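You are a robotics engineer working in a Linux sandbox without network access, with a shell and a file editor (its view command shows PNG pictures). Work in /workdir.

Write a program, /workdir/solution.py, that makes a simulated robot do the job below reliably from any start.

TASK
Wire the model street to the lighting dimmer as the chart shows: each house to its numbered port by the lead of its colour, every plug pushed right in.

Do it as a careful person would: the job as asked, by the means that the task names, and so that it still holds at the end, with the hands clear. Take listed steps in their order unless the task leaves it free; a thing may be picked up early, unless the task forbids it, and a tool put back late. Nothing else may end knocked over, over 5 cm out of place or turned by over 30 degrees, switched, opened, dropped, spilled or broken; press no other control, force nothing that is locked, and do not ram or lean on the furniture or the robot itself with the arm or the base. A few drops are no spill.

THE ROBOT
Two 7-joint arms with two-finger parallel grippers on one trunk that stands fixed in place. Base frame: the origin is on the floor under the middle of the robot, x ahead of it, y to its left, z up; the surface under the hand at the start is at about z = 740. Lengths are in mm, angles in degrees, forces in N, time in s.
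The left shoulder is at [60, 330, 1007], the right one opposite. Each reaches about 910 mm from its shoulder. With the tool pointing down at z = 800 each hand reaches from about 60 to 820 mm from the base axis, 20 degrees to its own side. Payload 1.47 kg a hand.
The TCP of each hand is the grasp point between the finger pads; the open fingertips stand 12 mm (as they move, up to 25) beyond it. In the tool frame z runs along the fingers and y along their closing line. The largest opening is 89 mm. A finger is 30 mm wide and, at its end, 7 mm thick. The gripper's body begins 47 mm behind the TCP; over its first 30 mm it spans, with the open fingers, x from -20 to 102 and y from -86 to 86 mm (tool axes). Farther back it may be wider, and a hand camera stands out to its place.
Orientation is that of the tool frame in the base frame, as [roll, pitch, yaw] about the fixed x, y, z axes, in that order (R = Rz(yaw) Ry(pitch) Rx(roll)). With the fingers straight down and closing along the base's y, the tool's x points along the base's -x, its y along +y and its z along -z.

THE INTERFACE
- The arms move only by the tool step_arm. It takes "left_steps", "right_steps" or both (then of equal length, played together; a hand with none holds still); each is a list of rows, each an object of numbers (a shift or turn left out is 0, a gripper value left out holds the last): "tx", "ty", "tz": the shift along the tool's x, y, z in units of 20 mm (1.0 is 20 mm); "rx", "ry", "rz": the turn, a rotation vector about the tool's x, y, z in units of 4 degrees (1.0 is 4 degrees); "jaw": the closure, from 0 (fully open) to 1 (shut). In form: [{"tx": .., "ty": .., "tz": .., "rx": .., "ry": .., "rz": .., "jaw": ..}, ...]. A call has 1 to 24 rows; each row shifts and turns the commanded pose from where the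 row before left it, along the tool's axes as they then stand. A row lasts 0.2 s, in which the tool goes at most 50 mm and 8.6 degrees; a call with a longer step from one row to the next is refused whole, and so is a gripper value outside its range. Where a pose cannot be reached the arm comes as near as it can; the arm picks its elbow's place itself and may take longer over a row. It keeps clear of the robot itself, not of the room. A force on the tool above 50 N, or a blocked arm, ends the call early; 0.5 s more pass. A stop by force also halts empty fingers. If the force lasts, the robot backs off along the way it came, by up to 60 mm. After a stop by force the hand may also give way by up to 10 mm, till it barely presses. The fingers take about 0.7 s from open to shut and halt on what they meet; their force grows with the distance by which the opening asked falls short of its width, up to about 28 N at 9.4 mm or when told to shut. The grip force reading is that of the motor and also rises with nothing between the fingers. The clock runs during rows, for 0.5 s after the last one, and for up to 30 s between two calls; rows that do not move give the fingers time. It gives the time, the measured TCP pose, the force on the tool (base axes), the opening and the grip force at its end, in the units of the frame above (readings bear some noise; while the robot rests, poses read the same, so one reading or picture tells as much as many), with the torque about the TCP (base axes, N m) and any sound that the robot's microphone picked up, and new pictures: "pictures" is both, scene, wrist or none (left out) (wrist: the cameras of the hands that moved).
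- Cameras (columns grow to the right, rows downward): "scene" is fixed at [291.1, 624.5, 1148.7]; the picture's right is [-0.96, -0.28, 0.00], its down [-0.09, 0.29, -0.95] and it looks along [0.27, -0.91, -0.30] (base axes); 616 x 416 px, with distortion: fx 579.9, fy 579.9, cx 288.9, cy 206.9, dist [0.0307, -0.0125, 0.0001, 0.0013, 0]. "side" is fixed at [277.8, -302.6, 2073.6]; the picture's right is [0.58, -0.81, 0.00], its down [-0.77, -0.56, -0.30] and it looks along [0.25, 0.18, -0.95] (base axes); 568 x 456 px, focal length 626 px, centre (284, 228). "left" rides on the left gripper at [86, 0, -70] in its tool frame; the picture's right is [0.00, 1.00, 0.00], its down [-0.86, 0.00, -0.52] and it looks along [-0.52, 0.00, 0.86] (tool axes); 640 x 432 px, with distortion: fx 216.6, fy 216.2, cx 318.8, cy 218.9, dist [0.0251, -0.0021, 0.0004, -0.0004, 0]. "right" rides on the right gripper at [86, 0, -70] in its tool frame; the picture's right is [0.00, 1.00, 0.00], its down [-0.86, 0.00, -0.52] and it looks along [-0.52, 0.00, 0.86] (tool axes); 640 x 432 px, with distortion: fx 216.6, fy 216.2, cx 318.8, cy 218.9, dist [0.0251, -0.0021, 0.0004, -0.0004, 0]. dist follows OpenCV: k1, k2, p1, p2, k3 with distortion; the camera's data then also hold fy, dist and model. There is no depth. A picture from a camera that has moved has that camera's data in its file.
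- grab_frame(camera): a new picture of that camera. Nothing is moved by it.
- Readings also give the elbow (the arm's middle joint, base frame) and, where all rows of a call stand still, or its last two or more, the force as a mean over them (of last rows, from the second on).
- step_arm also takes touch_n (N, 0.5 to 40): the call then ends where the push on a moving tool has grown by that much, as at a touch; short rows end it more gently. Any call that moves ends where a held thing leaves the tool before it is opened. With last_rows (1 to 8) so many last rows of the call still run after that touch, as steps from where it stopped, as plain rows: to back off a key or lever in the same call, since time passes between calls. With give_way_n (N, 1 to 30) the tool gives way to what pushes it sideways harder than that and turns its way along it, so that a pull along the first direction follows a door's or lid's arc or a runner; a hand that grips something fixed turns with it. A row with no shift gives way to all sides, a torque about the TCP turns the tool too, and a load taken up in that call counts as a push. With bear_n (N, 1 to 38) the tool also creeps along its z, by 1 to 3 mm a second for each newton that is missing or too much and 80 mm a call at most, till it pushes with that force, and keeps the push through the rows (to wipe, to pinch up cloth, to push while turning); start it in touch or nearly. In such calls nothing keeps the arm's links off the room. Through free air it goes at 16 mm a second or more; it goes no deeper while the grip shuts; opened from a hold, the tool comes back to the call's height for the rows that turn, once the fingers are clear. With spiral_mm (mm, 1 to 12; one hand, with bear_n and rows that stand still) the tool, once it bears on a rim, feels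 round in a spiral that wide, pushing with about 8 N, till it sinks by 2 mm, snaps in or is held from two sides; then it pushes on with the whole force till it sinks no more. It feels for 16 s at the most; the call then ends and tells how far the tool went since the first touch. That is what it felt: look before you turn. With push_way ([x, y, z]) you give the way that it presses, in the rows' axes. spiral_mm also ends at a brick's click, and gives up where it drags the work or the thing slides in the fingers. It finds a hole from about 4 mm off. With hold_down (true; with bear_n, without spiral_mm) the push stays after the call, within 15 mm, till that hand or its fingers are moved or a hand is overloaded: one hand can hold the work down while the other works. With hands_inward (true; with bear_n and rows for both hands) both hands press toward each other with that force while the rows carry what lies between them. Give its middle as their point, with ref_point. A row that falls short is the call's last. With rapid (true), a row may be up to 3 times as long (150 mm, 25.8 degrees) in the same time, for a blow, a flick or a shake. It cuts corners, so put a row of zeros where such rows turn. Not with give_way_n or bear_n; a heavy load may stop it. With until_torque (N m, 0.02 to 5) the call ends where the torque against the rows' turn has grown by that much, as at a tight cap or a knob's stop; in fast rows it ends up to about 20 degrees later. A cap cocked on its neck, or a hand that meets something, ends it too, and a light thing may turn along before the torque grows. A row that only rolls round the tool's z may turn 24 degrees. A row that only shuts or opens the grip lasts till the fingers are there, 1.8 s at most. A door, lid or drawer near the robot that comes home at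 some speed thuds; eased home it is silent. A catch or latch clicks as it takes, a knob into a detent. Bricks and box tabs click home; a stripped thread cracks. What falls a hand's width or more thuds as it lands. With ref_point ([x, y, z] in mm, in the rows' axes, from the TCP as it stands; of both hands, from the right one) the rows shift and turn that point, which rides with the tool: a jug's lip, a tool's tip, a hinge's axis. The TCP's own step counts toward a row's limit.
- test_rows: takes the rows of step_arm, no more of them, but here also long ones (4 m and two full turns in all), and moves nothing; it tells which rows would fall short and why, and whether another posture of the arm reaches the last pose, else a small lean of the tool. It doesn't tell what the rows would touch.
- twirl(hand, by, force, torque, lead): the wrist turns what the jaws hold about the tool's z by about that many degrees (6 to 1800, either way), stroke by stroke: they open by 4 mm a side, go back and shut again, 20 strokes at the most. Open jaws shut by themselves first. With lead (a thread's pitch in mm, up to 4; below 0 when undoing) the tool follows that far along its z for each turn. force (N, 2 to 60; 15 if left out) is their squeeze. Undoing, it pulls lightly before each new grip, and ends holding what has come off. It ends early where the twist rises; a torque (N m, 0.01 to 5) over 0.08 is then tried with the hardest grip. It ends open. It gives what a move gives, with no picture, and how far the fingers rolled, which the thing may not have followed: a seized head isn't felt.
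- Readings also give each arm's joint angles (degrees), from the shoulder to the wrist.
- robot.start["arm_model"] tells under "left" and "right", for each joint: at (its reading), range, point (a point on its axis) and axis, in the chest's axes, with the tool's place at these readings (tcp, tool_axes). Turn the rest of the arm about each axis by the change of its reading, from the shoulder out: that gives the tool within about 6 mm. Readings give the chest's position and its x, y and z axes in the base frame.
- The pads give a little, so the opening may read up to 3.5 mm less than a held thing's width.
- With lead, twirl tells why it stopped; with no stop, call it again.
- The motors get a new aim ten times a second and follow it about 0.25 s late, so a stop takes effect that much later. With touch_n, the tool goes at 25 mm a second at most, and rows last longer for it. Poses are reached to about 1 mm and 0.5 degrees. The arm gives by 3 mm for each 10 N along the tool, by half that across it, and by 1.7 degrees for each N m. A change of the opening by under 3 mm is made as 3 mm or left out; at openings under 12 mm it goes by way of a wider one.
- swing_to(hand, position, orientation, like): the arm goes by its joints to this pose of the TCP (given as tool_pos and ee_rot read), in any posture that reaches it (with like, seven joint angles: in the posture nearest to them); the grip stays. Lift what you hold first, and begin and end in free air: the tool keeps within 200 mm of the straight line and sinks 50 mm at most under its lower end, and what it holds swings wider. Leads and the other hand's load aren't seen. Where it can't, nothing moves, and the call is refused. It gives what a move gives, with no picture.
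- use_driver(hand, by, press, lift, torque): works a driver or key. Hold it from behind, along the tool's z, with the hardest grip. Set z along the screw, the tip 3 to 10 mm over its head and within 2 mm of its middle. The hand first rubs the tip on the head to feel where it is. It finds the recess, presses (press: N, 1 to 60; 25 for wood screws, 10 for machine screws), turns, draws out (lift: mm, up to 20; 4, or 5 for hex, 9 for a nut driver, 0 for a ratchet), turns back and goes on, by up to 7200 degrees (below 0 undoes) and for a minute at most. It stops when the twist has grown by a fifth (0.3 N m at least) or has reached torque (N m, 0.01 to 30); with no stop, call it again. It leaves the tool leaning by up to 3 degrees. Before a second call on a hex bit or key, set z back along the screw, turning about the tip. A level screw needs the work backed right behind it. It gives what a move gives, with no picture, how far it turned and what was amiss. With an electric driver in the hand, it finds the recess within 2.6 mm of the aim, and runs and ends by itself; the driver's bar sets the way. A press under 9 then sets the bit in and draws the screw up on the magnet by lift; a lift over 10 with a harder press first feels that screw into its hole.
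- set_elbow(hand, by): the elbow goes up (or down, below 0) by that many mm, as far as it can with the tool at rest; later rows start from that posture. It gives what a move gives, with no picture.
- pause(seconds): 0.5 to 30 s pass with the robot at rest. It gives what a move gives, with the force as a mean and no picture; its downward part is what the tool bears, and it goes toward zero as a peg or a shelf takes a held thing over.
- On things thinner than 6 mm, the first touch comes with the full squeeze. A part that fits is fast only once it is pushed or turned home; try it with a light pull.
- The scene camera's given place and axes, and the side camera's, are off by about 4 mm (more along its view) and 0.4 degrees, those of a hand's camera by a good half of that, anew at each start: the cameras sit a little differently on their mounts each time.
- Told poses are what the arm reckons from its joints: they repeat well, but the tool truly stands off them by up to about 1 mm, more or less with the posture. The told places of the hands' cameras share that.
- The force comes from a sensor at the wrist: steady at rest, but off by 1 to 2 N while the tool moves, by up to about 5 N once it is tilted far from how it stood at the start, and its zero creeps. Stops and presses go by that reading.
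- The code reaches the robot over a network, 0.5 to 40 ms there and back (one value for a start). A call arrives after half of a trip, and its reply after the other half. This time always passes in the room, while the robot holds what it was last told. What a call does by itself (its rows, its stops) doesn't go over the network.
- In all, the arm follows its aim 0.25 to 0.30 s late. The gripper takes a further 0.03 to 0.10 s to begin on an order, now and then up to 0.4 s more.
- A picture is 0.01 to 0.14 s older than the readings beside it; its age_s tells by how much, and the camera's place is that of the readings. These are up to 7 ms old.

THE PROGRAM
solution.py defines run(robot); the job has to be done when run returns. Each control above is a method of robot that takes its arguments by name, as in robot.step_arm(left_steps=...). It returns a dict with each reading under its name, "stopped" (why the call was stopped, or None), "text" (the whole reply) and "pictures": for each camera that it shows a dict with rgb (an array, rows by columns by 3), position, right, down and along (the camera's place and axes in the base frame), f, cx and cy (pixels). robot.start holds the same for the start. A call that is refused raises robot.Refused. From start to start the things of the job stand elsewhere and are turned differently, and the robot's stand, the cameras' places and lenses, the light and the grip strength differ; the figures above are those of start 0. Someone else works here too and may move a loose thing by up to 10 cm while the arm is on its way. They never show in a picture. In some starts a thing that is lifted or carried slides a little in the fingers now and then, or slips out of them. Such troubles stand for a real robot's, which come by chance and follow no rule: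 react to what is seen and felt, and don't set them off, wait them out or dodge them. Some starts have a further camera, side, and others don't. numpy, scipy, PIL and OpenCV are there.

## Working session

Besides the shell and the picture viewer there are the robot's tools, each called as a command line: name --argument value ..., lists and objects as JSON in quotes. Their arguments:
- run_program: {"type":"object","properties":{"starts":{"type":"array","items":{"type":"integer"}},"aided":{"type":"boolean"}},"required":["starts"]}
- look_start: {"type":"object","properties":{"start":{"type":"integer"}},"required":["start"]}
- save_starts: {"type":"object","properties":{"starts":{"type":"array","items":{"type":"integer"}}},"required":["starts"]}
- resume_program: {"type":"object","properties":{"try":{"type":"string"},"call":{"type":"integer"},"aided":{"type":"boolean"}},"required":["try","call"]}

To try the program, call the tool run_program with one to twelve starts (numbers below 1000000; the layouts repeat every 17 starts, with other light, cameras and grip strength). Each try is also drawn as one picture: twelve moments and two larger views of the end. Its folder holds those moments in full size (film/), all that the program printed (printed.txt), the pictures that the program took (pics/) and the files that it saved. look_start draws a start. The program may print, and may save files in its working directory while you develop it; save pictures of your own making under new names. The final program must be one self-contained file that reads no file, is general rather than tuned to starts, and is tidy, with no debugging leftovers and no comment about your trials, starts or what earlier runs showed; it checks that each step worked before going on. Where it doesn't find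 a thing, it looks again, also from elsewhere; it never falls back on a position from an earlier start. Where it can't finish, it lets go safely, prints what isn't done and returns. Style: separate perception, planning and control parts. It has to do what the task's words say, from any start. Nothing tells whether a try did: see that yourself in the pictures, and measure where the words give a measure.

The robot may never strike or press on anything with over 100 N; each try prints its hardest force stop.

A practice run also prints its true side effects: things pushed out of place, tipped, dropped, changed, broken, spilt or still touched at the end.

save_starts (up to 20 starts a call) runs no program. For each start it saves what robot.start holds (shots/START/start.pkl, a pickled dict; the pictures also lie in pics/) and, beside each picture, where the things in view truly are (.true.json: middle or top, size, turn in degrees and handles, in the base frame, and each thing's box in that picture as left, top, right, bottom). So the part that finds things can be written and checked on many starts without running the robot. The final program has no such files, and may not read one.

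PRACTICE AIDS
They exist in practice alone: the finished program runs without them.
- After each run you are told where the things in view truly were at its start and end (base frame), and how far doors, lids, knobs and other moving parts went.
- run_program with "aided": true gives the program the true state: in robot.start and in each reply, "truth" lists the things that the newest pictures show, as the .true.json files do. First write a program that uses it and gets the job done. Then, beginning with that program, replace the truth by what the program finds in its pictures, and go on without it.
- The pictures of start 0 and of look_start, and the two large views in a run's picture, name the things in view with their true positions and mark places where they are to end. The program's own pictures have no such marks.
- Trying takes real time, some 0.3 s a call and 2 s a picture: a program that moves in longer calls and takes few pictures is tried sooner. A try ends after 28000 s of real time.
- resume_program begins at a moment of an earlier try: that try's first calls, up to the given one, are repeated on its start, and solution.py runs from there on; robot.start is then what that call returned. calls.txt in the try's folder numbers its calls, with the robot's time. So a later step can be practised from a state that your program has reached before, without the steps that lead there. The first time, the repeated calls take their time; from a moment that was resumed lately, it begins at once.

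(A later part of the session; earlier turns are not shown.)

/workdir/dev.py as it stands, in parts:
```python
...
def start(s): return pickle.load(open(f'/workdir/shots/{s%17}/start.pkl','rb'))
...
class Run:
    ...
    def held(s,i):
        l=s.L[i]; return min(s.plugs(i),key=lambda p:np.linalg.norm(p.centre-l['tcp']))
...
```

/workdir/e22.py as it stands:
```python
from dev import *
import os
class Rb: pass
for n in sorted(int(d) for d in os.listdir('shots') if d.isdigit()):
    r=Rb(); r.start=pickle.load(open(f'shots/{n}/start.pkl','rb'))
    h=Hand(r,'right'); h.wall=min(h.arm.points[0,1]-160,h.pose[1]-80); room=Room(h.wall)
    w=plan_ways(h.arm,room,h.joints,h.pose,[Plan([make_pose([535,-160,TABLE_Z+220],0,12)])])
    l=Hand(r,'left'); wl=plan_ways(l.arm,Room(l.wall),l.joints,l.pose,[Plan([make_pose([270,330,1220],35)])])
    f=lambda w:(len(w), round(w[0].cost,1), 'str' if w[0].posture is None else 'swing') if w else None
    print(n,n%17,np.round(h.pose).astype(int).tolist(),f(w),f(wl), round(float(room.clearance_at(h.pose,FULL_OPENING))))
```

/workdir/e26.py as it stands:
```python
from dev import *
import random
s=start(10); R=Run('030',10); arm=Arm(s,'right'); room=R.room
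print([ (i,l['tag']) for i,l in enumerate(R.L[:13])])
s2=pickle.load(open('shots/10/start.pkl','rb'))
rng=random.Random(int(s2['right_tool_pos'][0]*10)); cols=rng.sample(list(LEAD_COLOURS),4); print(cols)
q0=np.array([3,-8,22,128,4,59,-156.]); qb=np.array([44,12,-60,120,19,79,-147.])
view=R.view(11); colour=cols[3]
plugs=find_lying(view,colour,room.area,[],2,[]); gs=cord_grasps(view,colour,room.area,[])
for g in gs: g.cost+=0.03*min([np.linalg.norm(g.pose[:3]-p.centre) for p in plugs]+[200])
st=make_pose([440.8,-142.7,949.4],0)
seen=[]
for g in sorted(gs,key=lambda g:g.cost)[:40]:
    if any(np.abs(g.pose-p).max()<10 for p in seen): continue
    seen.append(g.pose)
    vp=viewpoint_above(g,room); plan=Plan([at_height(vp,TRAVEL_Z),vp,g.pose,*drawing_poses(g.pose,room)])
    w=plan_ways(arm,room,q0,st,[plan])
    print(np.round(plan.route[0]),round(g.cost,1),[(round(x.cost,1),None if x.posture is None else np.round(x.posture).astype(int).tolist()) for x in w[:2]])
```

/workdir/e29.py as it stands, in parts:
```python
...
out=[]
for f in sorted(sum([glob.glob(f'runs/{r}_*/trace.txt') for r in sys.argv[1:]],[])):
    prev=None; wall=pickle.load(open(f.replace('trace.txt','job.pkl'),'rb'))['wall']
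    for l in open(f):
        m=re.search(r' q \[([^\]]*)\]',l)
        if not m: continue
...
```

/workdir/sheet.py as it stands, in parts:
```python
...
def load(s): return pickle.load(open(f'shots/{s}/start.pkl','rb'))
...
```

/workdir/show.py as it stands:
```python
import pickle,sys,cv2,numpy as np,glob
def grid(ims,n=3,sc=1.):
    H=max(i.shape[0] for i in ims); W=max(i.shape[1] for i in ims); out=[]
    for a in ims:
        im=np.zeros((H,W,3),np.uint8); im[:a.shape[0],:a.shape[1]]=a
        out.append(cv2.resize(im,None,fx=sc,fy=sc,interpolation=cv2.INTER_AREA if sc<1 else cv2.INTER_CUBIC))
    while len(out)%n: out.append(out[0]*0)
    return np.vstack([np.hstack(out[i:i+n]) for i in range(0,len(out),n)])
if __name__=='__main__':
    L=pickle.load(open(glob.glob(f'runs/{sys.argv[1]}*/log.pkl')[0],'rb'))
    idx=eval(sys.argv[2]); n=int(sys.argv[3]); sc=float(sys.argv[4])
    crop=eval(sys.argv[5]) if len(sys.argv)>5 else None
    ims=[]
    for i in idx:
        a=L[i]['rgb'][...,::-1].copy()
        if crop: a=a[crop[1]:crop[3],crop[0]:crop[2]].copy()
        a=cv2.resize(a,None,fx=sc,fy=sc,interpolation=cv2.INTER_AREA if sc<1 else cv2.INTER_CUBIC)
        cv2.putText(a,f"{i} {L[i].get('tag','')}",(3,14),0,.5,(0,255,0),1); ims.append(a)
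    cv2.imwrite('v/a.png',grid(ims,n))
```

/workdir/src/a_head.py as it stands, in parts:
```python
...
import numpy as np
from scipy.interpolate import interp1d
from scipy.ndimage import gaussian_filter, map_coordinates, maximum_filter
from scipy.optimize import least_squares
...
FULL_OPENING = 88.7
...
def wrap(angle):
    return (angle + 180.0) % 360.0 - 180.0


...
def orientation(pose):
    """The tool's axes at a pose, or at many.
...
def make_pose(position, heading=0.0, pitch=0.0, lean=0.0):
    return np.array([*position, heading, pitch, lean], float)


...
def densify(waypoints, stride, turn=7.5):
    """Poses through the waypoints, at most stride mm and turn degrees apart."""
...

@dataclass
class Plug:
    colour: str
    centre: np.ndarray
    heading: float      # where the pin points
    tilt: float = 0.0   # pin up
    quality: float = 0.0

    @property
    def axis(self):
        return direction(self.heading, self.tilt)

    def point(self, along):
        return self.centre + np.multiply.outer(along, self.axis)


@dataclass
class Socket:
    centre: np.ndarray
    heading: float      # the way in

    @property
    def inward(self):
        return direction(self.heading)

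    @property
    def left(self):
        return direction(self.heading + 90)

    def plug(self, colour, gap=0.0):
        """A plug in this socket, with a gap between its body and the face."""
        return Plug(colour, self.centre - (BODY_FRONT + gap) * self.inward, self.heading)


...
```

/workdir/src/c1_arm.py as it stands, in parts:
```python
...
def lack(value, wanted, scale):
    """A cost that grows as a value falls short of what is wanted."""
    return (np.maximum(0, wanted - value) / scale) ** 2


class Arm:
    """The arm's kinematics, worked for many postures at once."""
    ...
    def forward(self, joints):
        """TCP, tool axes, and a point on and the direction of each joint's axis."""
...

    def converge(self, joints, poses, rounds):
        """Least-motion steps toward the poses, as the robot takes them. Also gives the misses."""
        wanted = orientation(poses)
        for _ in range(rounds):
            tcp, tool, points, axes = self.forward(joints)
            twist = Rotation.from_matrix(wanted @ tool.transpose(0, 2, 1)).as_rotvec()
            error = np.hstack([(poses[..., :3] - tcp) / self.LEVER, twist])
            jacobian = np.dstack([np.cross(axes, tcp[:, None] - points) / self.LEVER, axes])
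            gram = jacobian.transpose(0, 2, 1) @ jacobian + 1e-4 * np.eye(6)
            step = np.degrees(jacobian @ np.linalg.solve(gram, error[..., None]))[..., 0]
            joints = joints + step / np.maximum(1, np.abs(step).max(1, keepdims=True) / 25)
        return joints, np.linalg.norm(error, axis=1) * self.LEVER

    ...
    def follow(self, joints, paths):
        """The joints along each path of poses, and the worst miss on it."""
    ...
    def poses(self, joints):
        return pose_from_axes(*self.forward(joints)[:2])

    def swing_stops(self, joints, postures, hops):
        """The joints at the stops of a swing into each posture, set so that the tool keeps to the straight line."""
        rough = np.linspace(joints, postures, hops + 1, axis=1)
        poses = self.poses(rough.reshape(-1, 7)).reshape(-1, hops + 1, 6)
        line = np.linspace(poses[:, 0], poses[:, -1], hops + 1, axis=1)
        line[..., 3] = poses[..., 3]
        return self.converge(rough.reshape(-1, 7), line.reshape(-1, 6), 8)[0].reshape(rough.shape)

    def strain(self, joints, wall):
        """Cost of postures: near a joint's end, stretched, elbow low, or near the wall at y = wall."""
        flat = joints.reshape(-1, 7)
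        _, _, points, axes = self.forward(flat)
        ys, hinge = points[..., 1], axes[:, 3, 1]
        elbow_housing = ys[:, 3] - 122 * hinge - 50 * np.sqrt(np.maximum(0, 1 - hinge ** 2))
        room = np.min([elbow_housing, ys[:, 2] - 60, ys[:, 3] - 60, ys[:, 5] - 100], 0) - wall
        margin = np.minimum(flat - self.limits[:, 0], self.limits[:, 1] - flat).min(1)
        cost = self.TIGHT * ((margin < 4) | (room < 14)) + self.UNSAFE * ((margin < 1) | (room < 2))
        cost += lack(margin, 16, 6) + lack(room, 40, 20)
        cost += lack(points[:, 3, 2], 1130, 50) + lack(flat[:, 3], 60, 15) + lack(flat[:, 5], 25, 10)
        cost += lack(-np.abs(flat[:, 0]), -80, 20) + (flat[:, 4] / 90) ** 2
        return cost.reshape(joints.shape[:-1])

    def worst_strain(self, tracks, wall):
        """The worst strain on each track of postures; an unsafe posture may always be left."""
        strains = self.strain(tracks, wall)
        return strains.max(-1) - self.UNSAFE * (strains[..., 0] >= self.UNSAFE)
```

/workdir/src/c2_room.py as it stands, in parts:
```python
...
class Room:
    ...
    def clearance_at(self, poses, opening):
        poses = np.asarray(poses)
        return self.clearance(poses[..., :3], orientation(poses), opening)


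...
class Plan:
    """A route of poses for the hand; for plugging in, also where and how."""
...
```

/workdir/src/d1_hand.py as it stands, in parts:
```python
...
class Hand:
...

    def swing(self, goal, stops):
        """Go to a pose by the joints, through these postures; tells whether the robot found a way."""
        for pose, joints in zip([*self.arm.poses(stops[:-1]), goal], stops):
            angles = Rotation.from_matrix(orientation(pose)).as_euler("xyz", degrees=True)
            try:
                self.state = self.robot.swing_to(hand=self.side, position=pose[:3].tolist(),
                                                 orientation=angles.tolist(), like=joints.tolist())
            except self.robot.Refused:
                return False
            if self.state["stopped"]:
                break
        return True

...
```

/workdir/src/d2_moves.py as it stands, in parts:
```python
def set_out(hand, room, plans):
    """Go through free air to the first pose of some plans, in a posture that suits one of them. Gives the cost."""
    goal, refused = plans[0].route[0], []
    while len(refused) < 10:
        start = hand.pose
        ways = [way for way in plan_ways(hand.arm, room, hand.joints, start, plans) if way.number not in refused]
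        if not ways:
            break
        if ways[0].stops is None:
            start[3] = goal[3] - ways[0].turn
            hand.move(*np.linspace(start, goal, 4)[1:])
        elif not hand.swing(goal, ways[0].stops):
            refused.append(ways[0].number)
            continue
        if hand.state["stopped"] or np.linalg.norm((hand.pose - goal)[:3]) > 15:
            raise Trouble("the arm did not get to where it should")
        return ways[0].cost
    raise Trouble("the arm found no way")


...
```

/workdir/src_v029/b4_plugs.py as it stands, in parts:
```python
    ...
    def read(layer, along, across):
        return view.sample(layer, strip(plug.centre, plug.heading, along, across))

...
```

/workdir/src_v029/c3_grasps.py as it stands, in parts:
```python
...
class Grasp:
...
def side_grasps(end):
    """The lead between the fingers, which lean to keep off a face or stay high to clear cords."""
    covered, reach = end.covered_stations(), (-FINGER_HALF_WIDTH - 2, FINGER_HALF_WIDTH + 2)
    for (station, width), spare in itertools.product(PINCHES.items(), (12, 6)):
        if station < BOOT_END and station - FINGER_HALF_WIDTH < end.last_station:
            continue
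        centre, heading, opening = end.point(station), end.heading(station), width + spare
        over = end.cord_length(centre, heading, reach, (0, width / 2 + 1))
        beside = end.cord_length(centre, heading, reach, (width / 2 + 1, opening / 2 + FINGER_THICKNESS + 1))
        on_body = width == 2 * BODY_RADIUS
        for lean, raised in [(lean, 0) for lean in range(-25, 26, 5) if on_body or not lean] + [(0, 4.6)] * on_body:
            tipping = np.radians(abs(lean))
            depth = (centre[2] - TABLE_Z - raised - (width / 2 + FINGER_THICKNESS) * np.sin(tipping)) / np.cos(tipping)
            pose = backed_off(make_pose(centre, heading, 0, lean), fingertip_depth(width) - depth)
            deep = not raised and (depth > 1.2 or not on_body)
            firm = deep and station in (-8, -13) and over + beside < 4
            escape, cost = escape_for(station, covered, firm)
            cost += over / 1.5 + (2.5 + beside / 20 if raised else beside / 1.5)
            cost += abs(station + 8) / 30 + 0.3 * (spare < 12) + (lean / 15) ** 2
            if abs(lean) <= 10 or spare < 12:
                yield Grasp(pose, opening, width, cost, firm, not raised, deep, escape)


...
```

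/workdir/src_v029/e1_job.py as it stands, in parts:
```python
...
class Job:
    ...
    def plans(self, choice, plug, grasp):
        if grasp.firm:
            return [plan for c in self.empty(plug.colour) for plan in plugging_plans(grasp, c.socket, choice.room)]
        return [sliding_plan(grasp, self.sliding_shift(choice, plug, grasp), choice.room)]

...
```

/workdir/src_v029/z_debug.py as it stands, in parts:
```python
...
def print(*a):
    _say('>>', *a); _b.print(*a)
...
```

```bash
cd /workdir && cat > e30.py <<'E'
from dev import *
import re
arm=Arm(start(0),'right')
def stray(q0,q1):
    tr=np.linspace(q0,q1,11); tcp=arm.forward(tr)[0]; a,b=tcp[0],tcp[-1]
    t=np.clip((tcp-a)@(b-a)/((b-a)@(b-a)+1e-9),0,1); return np.linalg.norm(tcp-a-t[:,None]*(b-a),axis=1).max(), min(a[2],b[2])-tcp[:,2].min()
S=[]
for f in sorted(sum([glob.glob(f'runs/{r}_*/trace.txt') for r in ('025','027','029','030')],[])):
    prev=None; wall=pickle.load(open(f.replace('trace.txt','job.pkl'),'rb'))['wall']
    for l in open(f):
        m=re.search(r' q \[([^\]]*)\]',l)
        if not m: continue
        qq=np.array([float(x) for x in m.group(1).split(',')])
        if 'SWING' in l and prev is not None and np.abs(qq-prev).max()>3 and arm.strain(np.array([prev]),wall)[0]<1000: S.append((prev,qq,wall))
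        prev=qq
def conv(joints,poses,rounds,free):
    wanted=orientation(poses)
    for _ in range(rounds):
        tcp,tool,points,axes=arm.forward(joints)
        twist=Rotation.from_matrix(wanted@tool.transpose(0,2,1)).as_rotvec()
        error=np.hstack([(poses[...,:3]-tcp)/arm.LEVER,twist])
        J=np.dstack([np.cross(axes,tcp[:,None]-points)/arm.LEVER,axes])
        gram=J.transpose(0,2,1)@J+free*np.eye(6)
        step=np.degrees(J@np.linalg.solve(gram,error[...,None]))[...,0]
        joints=joints+step/np.maximum(1,np.abs(step).max(1,keepdims=True)/25)
    return joints
def stops(q0,q1,hops,mode,rounds,damp):
    rough=np.linspace(q0,q1,hops+1); P=arm.poses(rough); line=np.linspace(P[0],P[-1],hops+1); line[:,3]=P[:,3]
    if mode=='z': line[:,:2]=P[:,:2]
    if mode=='zonly': L=P.copy(); L[:,2]=line[:,2]; line=L
    return conv(rough,line,rounds,damp)
for hops,mode,rounds,damp in [(3,'line',8,1e-4),(3,'z',8,1e-4),(3,'zonly',4,1e-4),(3,'line',2,0.1),(3,'line',3,0.3),(3,'z',2,0.1),(2,'line',2,0.1),(2,'z',2,0.1),(3,'line',1,1e-4),(3,'line',2,1e-4)]:
    out=[]
    for q0,q1,wall in S:
        st=stops(q0,q1,hops,mode,rounds,damp); r=np.max([stray(a,b) for a,b in zip(st,st[1:])],0)
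        tr=interp1d(range(hops+1),st,axis=0)(np.linspace(0,hops,16)); tcp=arm.forward(tr)[0]; a,b=tcp[0],tcp[-1]
        t=np.clip((tcp-a)@(b-a)/((b-a)@(b-a)+1e-9),0,1)
        out.append((r[1],np.linalg.norm(tcp-a-t[:,None]*(b-a),axis=1).max(),min(a[2],b[2])-tcp[:,2].min(),arm.strain(tr,wall)[2:].max()))
    out=np.array(out); print(hops,mode,rounds,damp,'hop sink',np.percentile(out[:,0],[90,97,100]),'stray',np.percentile(out[:,1],[90,97,100]),'sink',np.percentile(out[:,2],[90,97,100]),'tight',(out[:,3]>100).sum(),(out[:,3]>10).sum())
E
python3 e30.py
```

```text
3 line 8 0.0001 hop sink [49.6 69.6 95.7] stray [ 65.8  73.3 116.5] sink [37.8 67.3 91.4] tight 10 11
3 z 8 0.0001 hop sink [ 50.6  85.8 155.9] stray [ 75.6 131.5 218.1] sink [ 41.8  79.6 152.1] tight 52 52
3 zonly 4 0.0001 hop sink [ 24.7  62.1 123.2] stray [ 53.5 121.8 183.6] sink [ 23.1  39.3 123.2] tight 5 5
3 line 2 0.1 hop sink [ 43.9  60.  107.7] stray [ 52.5  62.9 114.7] sink [ 39.   58.  108.6] tight 2 2
3 line 3 0.3 hop sink [ 40.1  61.3 107.3] stray [ 54.9  65.1 118.9] sink [ 39.1  59.4 115.5] tight 2 2
3 z 2 0.1 hop sink [42.1 49.4 94.7] stray [ 69.2 134.5 195.9] sink [ 40.7  55.6 148.5] tight 33 33
2 line 2 0.1 hop sink [ 55.9 109.8 170.4] stray [ 70.9 121.2 191.6] sink [ 61.9 107.7 175. ] tight 4 4
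2 z 2 0.1 hop sink [ 60.1 101.4 175.4] stray [ 84.1 149.  224.5] sink [ 65.9 109.3 181.2] tight 20 20
3 line 1 0.0001 hop sink [17.9 27.9 40.7] stray [ 73.6 122.9 196.1] sink [ 63.6  95.9 164.7] tight 5 5
3 line 2 0.0001 hop sink [ 47.1  62.9 100.7] stray [ 59.9  73.7 110.3] sink [39.6 62.9 98.4] tight 10 10
```

```bash
cd /workdir && sed -i '/^for hops,mode/,$d' e30.py && cat >> e30.py <<'E'
def track(q0,q1,n,rounds,damp):
    rough=np.linspace(q0,q1,n); P=arm.poses(rough); line=np.linspace(P[0],P[-1],n); line[:,3]=P[:,3]
    return conv(rough,line,rounds,damp)
def pick(tr,tol):
    st=[0]
    while st[-1]<len(tr)-1:
        a=st[-1]; b=len(tr)-1
        while b>a+1:
            m=arm.forward(np.array([tr[a],(tr[a]+tr[b])/2,tr[b]]))[0]
            if np.linalg.norm(m[1]-(m[0]+m[2])/2)<tol: break
            b-=1
        st.append(b)
    return st
for n,rounds,damp,tol in [(16,8,1e-4,30),(16,3,1e-4,30),(16,4,0.01,30),(16,4,0.03,30),(16,3,0.1,30),(16,6,0.1,30),(16,10,0.1,30)]:
    out=[]
    for q0,q1,wall in S:
        T=track(q0,q1,n,rounds,damp); k=pick(T,tol); st=T[k]; r=np.max([stray(a,b) for a,b in zip(st,st[1:])],0)
        tr=interp1d(k,st,axis=0)(np.linspace(0,n-1,46)); tcp=arm.forward(tr)[0]; a,b=tcp[0],tcp[-1]
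        t=np.clip((tcp-a)@(b-a)/((b-a)@(b-a)+1e-9),0,1)
        out.append((r[1],np.linalg.norm(tcp-a-t[:,None]*(b-a),axis=1).max(),min(a[2],b[2])-tcp[:,2].min(),arm.strain(tr,wall)[4:].max(),len(k)-1,np.abs(np.diff(T,axis=0))[:,:6].max()))
    out=np.array(out); print(n,rounds,damp,'hop sink',np.percentile(out[:,0],[90,97,100]),'stray',np.percentile(out[:,1],[90,97,100]),'sink',np.percentile(out[:,2],[90,97,100]),'tight',(out[:,3]>100).sum(),(out[:,3]>10).sum(),'hops',np.bincount(out[:,4].astype(int))[1:],'jump',np.percentile(out[:,5],[90,100]))
E
python3 e30.py
```

```text
16 8 0.0001 hop sink [24.4 27.7 69.2] stray [ 27.9  30.2 133.5] sink [22.8 27.1 52.2] tight 17 17 hops [214 130  36  37  37   3] jump [25.9 77.9]
16 3 0.0001 hop sink [24.2 27.7 96.5] stray [ 28.4  37.8 106. ] sink [22.9 28.3 96.8] tight 14 14 hops [214 132  34  42  35] jump [21.4 69.8]
16 4 0.01 hop sink [24.  28.1 69. ] stray [27.9 29.9 69.7] sink [22.9 28.  50.4] tight 15 15 hops [214 136  29  40  38] jump [19.8 79.1]
16 4 0.03 hop sink [24.2 27.2 64.1] stray [ 27.9  29.9 121.3] sink [23.  27.4 45.3] tight 12 12 hops [214 135  32  36  37   2   1] jump [18.3 74.2]
16 3 0.1 hop sink [24.5 27.6 30.7] stray [32.  38.  45.2] sink [23.9 27.  30.7] tight 2 2 hops [214 137  36  46  24] jump [17.3 33.2]
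16 6 0.1 hop sink [24.7 27.1 44.9] stray [ 28.1  29.9 109.3] sink [23.3 27.1 33.4] tight 8 8 hops [214 134  35  35  37   0   2] jump [17.9 66.6]
16 10 0.1 hop sink [24.4 27.3 66.1] stray [ 27.9  30.  130.8] sink [23.  27.2 47.1] tight 12 12 hops [214 132  32  39  38   0   2] jump [18.7 74.1]
```

```bash
cd /workdir && python3 - <<'E'
p='src/a_head.py'; s=open(p).read()
s=s.replace("from scipy.interpolate import interp1d\n",""); open(p,'w').write(s)

p='src/c1_arm.py'; s=open(p).read()
s=s.replace("def converge(self, joints, poses, rounds):","def converge(self, joints, poses, rounds, damping=1e-4):").replace("jacobian + 1e-4 * np.eye(6)","jacobian + damping * np.eye(6)")
old=s[s.index("    def swing_stops(self"):s.index("    def strain(self")]
new='''    def swing_tracks(self, joints, postures, steps):
        """The joints along a swing into each posture, bent so that the tool keeps near the straight line."""
        rough = np.linspace(joints, postures, steps, axis=1).reshape(-1, 7)
        poses = self.poses(rough).reshape(-1, steps, 6)
        line = np.linspace(poses[:, 0], poses[:, -1], steps, axis=1)
        line[..., 3] = poses[..., 3]
        return self.converge(rough, line.reshape(-1, 6), 3, damping=0.1)[0].reshape(-1, steps, 7)

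    def stops_on(self, track):
        """A few postures of a track, such that a plain swing from each to the next hardly leaves it."""
        if len(track) == 1:
            return []
        tcp, halfway = self.forward(track)[0], self.forward((track[0] + track) / 2)[0]
        bulge = np.linalg.norm(halfway - (tcp[0] + tcp) / 2, axis=1)
        farthest = max(1, np.flatnonzero(bulge < 30)[-1])
        return [track[farthest], *self.stops_on(track[farthest:])]

'''
s=s.replace(old,new); open(p,'w').write(s)

p='src/c2_room.py'; s=open(p).read()
old=s[s.index("@dataclass\nclass Way:"):]
new='''@dataclass
class Way:
    number: int
    cost: float
    turn: float         # to the route's first pose in a straight move, turning by this much,
    swing: np.ndarray   # or, if this is not None, by swinging along this track of postures


def plan_ways(arm, room, joints, start, plans):
    """The safe ways to the first pose of some plans, which all begin alike; the best for any of them first."""
    first, steps = plans[0].route[0], 16
    postures = arm.postures(first)
    if not len(postures):
        return []
    short = wrap(first[3] - start[3])
    turns = np.array([short, short - np.copysign(360, short)])
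    straight = np.array([np.linspace(make_pose(start[:3], first[3] - turn, *start[4:]), first, steps) for turn in turns])
    tracks, misses = arm.follow(np.tile(joints, (2, 1)), straight)
    tracks = np.vstack([tracks, arm.swing_tracks(joints, postures, steps)])
    tcp, tool = arm.forward(tracks[:, 2::2].reshape(-1, 7))[:2]
    clearance = room.clearance(tcp, tool, FULL_OPENING).reshape(len(tracks), -1).min(1)
    least = min(0, room.clearance_at(start, FULL_OPENING) - 5)  # a tight place may always be left
    safe = (arm.worst_strain(tracks, room.wall) < Arm.UNSAFE) & (clearance > least)

    def onward(plan):
        path = densify(plan.route, stride=70, turn=20)
        track, missed = arm.follow(tracks[:, -1], np.tile(path, (len(tracks), 1, 1)))
        return plan.cost + arm.strain(track, room.wall).max(1) + (missed / 4) ** 2

    costs = 0.4 * arm.strain(tracks[:, 2:], room.wall).max(1) + lack(clearance, 15, 4) + np.min([*map(onward, plans)], 0)
    costs += np.concatenate([np.abs(turns) / 300 + (misses / 4) ** 2, 1.2 + np.abs(postures - joints).max(1) / 300])
    return [Way(i, costs[i], turns[i % 2], tracks[i] if i >= 2 else None) for i in costs.argsort() if safe[i]]
'''
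s=s.replace(old,new); open(p,'w').write(s)

p='src/d1_hand.py'; s=open(p).read()
s=s.replace('''    def swing(self, goal, stops):
        """Go to a pose by the joints, through these postures; tells whether the robot found a way."""
        for pose, joints in zip([*self.arm.poses(stops[:-1]), goal], stops):
''','''    def swing(self, goal, track):
        """Go to a pose by the joints, along a track of postures; tells whether the robot found a way."""
        stops = np.array(self.arm.stops_on(track))
        for pose, joints in zip([*self.arm.poses(stops)[:-1], goal], stops):
''')
open(p,'w').write(s)
p='src/d2_moves.py'; s=open(p).read()
s=s.replace("ways[0].stops","ways[0].swing"); open(p,'w').write(s)

p='src/c3_grasps.py'; s=open(p).read()
old="yield Grasp(pose, opening, width, cost, firm, not raised, deep, escape)"
assert old in s
s=s.replace(old,"yield Grasp(pose, opening, width, cost, firm, not raised, deep, escape, width - 3 if raised else 0)")
open(p,'w').write(s)
E
./mk.sh; sed -i "s/w\[0\].posture is None/w[0].swing is None/" e22.py; python3 e22.py | awk '{print}' | sed 's/np.float64//g' | sort -t'(' -k3 -n | tail -5; sed -i "s/None if x.posture is None else np.round(x.posture)/None if x.swing is None else np.round(arm.stops_on(x.swing))/" e26.py; python3 e26.py | tail -1; python3 - <<'E'
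from dev import *
arm=Arm(start(0),'right'); R=Run('030',10); q0=np.array([3,-8,22,128,4,59,-156.]); t=time.time()
for _ in range(5): plan_ways(arm,R.room,q0,make_pose([440,-142,949]),[Plan([make_pose([500,-300,945],30)])])
print((time.time()-t)/5)
E
```

```text
4004 9 [365, -285, 1103, 0, 0, 0] (26, (2.3), 'swing') (28, (0.1), 'str') 118
4007 12 [429, -319, 1026, 0, 0, 0] (26, (2.3), 'swing') (28, (0.1), 'str') 84
4011 16 [374, -273, 1085, 0, 0, 0] (26, (2.3), 'swing') (28, (0.1), 'str') 130
4028 16 [426, -322, 1062, 0, 0, 0] (26, (2.3), 'swing') (28, (0.1), 'str') 82
7 7 [476, -393, 1067, 0, 0, 0] (24, (2.3), 'swing') (29, (0.1), 'str') 10
[ 478. -418.  945.  -90.    0.    0.] 6.4 [(np.float64(1168.8), [[-65, -11, 51, 128, 10, 59, -110]]), (np.float64(1170.7), [[-67, -11, 53, 128, 10, 59, -110]])]
0.05926985740661621
```

```bash
cd /workdir && python3 - <<'E'
from dev import *
arm=Arm(start(0),'right'); R=Run('030',10); q0=np.array([3,-8,22,128,4,59,-156.]); wall=R.room.wall
T=arm.swing_tracks(q0,np.array([[78,45,-105,125,45,76,-137.]]),16)[0]
tcp,tool,points,axes=arm.forward(T); ys=points[...,1]; h=axes[:,3,1]
for q,p,s,c,y,hh in zip(T,arm.poses(T),arm.strain(T,wall),R.room.clearance(tcp,tool,FULL_OPENING),ys,h): print(np.round(q),np.round(p),round(s),round(c),round(y[5]-100-wall),round(y[3]-122*hh-50*np.sqrt(1-hh*hh)-wall))
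E
```

```text
[   3.   -8.   22.  128.    4.   59. -156.] [ 443. -143.  950.   -1.    0.    1.] 0 156 221 54
[   8.   -9.   15.  129.    3.   59. -152.] [ 446. -161.  950.   -7.    0.    1.] 0 149 205 47
[  14.   -9.    7.  130.    2.   59. -147.] [ 448. -179.  949.  -13.    0.    0.] 0 142 188 41
[  20.  -10.   -1.  131.    0.   59. -142.] [ 450. -198.  949.  -20.   -0.    0.] 0 135 172 33
[  26.  -11.  -10.  131.   -2.   59. -136.] [ 453. -216.  948.  -27.   -0.    0.] 1 128 155 25
[  33.  -11.  -19.  132.   -4.   59. -130.] [ 455. -234.  947.  -34.   -0.    0.] 1 121 138 16
[  40.  -12.  -28.  132.   -6.   59. -123.] [ 459. -253.  946.  -42.   -1.    0.] 103 114 120 6
[  48.  -13.  -38.  131.   -8.   60. -116.] [ 464. -271.  945.  -49.   -1.   -0.] 1105 106 102 -4
[  57.  -12.  -50.  129.   -9.   60. -111.] [ 473. -290.  942.  -57.   -2.   -1.] 1106 96 84 -10
[  69.   -8.  -65.  125.   -6.   61. -110.] [ 490. -309.  936.  -63.   -3.   -2.] 103 77 69 5
[  87.    8.  -90.  122.   10.   64. -119.] [ 498. -329.  931.  -70.   -3.   -4.] 0 66 71 76
[  95.   24. -104.  125.   26.   67. -128.] [ 484. -346.  941.  -75.   -2.   -2.] 1 79 76 146
[  92.   33. -107.  127.   34.   70. -133.] [ 476. -363.  942.  -80.   -1.   -1.] 1 65 70 187
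[  87.   39. -106.  127.   40.   72. -135.] [ 474. -380.  942.  -84.   -1.   -1.] 0 50 60 213
[  82.   43. -106.  126.   43.   75. -136.] [ 474. -398.  942.  -87.   -1.   -1.] 0 34 47 228
[  78.   45. -105.  125.   45.   76. -137.] [ 475. -416.  941.  -90.   -1.   -1.] 0 18 33 234
```

```bash
cd /workdir && sed -i '/^for n,rounds,damp,tol/,$d' e30.py && cat >> e30.py <<'E'
S.append((np.array([3,-8,22,128,4,59,-156.]),np.array([78,45,-105,125,45,76,-137.]),-495.3))
def conv(joints,poses,rounds,W):
    wanted=orientation(poses); W=np.array(W,float)[:,None]
    for _ in range(rounds):
        tcp,tool,points,axes=arm.forward(joints)
        twist=Rotation.from_matrix(wanted@tool.transpose(0,2,1)).as_rotvec()
        error=np.hstack([(poses[...,:3]-tcp)/arm.LEVER,twist])
        J=np.dstack([np.cross(axes,tcp[:,None]-points)/arm.LEVER,axes])*W
        gram=J.transpose(0,2,1)@J+1e-4*np.eye(6)
        step=np.degrees(J@np.linalg.solve(gram,error[...,None]))[...,0]
        joints=joints+step/np.maximum(1,np.abs(step).max(1,keepdims=True)/25)
    return joints
for n,rounds,W,tol in [(16,3,[0,0,0,1,1,1,1],30),(16,3,[0,0,1,1,1,1,1],30),(16,3,[0,0,0,1,0,1,0],30),(16,3,[0,0,0,1,0,1,1],30),(16,3,[0,0,1,1,1,1,1],40)]:
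    out=[]
    for q0,q1,wall in S:
        T=track(q0,q1,n,rounds,W); k=pick(T,tol); st=T[k]; r=np.max([stray(a,b) for a,b in zip(st,st[1:])],0)
        tr=interp1d(k,st,axis=0)(np.linspace(0,n-1,46)); tcp=arm.forward(tr)[0]; a,b=tcp[0],tcp[-1]
        t=np.clip((tcp-a)@(b-a)/((b-a)@(b-a)+1e-9),0,1)
        out.append((r[1],np.linalg.norm(tcp-a-t[:,None]*(b-a),axis=1).max(),min(a[2],b[2])-tcp[:,2].min(),arm.strain(tr,wall)[4:].max(),len(k)-1,np.abs(np.diff(T,axis=0))[:,:6].max()))
    out=np.array(out); print(n,rounds,W,'hop sink',np.percentile(out[:,0],[90,97,100]),'stray',np.percentile(out[:,1],[90,97,100]),'sink',np.percentile(out[:,2],[90,97,100]),'tight',(out[:,3]>100).sum(),(out[:,3]>10).sum(),'hops',np.bincount(out[:,4].astype(int))[1:],'jump',np.percentile(out[:,5],[90,100]),'case',out[-1])
E
sed -i 's/^import re/import re\nfrom scipy.interpolate import interp1d/' e30.py; python3 e30.py
```

```text
16 3 [0, 0, 0, 1, 1, 1, 1] hop sink [22.8 25.9 29.7] stray [109.7 145.5 184. ] sink [ 57.5 110.6 149.8] tight 1 1 hops [214 129  66  30  19] jump [15.2 22.5] case [22.3 82.7 44.1  0.4  3.   8.5]
16 3 [0, 0, 1, 1, 1, 1, 1] hop sink [22.9 25.7 29.3] stray [ 57.2  74.3 132.5] sink [26.8 31.8 36.9] tight 1 1 hops [214 128  42  53  18   3] jump [15.2 27.9] case [20.1 78.5 36.9  0.6  3.  10.7]
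16 3 [0, 0, 0, 1, 0, 1, 0] hop sink [21.8 24.6 61.1] stray [ 84.2 128.9 204.4] sink [ 50.3 104.5 203. ] tight 1 1 hops [214 129  73  35   7] jump [10.  22.1] case [  8.  104.   72.1   0.4   3.    8.5]
16 3 [0, 0, 0, 1, 0, 1, 1] hop sink [23.5 26.6 64.5] stray [ 90.3 113.  188.2] sink [ 44.4  80.  182.9] tight 1 1 hops [214 133  70  33   8] jump [10.1 22.3] case [12.5 99.  59.6  0.4  3.   8.5]
16 3 [0, 0, 1, 1, 1, 1, 1] hop sink [30.6 35.3 43.8] stray [ 59.1  78.9 128.1] sink [34.  38.8 50.9] tight 1 1 hops [236 140  53  27   2] jump [15.2 27.9] case [26.3 78.5 43.1  0.4  2.  10.7]
```

```bash
cd /workdir && python3 - <<'E'
p='src/c1_arm.py'; s=open(p).read()
s=s.replace("def converge(self, joints, poses, rounds, damping=1e-4):","def converge(self, joints, poses, rounds, held=0):").replace("jacobian + damping * np.eye(6)","jacobian + 1e-4 * np.eye(6)")
s=s.replace('"""Least-motion steps toward the poses, as the robot takes them. Also gives the misses."""','"""Least-motion steps toward the poses, as the robot takes them, with the first few joints held. Also gives the misses."""')
s=s.replace("""axes])
            gram =""","""axes])
            jacobian[:, :held] = 0
            gram =""")
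s=s.replace('"""The joints along a swing into each posture, bent so that the tool keeps near the straight line."""','"""The joints along a swing into each posture: the upper arm moves evenly, the rest keeps the tool near a straight line."""')
s=s.replace("3, damping=0.1)","3, held=2)")
open(p,'w').write(s)
E
./mk.sh; python3 e26.py | tail -1;  python3 e22.py | sed 's/np.float64//g' | awk -F'[()]' '$3>3 || $7>1'; sed -n 40,52p src/c1_arm.py
```

```text
[ 478. -418.  945.  -90.    0.    0.] 6.4 [(np.float64(3.5), [[48, 24, -57, 103, 21, 78, -132], [73, 42, -100, 120, 42, 77, -137], [78, 45, -105, 125, 45, 76, -137]]), (np.float64(5.8), [[59, 16, -66, 112, 17, 71, -130], [86, 29, -107, 126, 30, 66, -126]])]
        return turn @ self.tcp + shift, turn @ self.tool, points, axes

    def converge(self, joints, poses, rounds, held=0):
        """Least-motion steps toward the poses, as the robot takes them, with the first few joints held. Also gives the misses."""
        wanted = orientation(poses)
        for _ in range(rounds):
            tcp, tool, points, axes = self.forward(joints)
            twist = Rotation.from_matrix(wanted @ tool.transpose(0, 2, 1)).as_rotvec()
            error = np.hstack([(poses[..., :3] - tcp) / self.LEVER, twist])
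            jacobian = np.dstack([np.cross(axes, tcp[:, None] - points) / self.LEVER, axes])
            jacobian[:, :held] = 0
            gram = jacobian.transpose(0, 2, 1) @ jacobian + 1e-4 * np.eye(6)
            step = np.degrees(jacobian @ np.linalg.solve(gram, error[..., None]))[..., 0]
```

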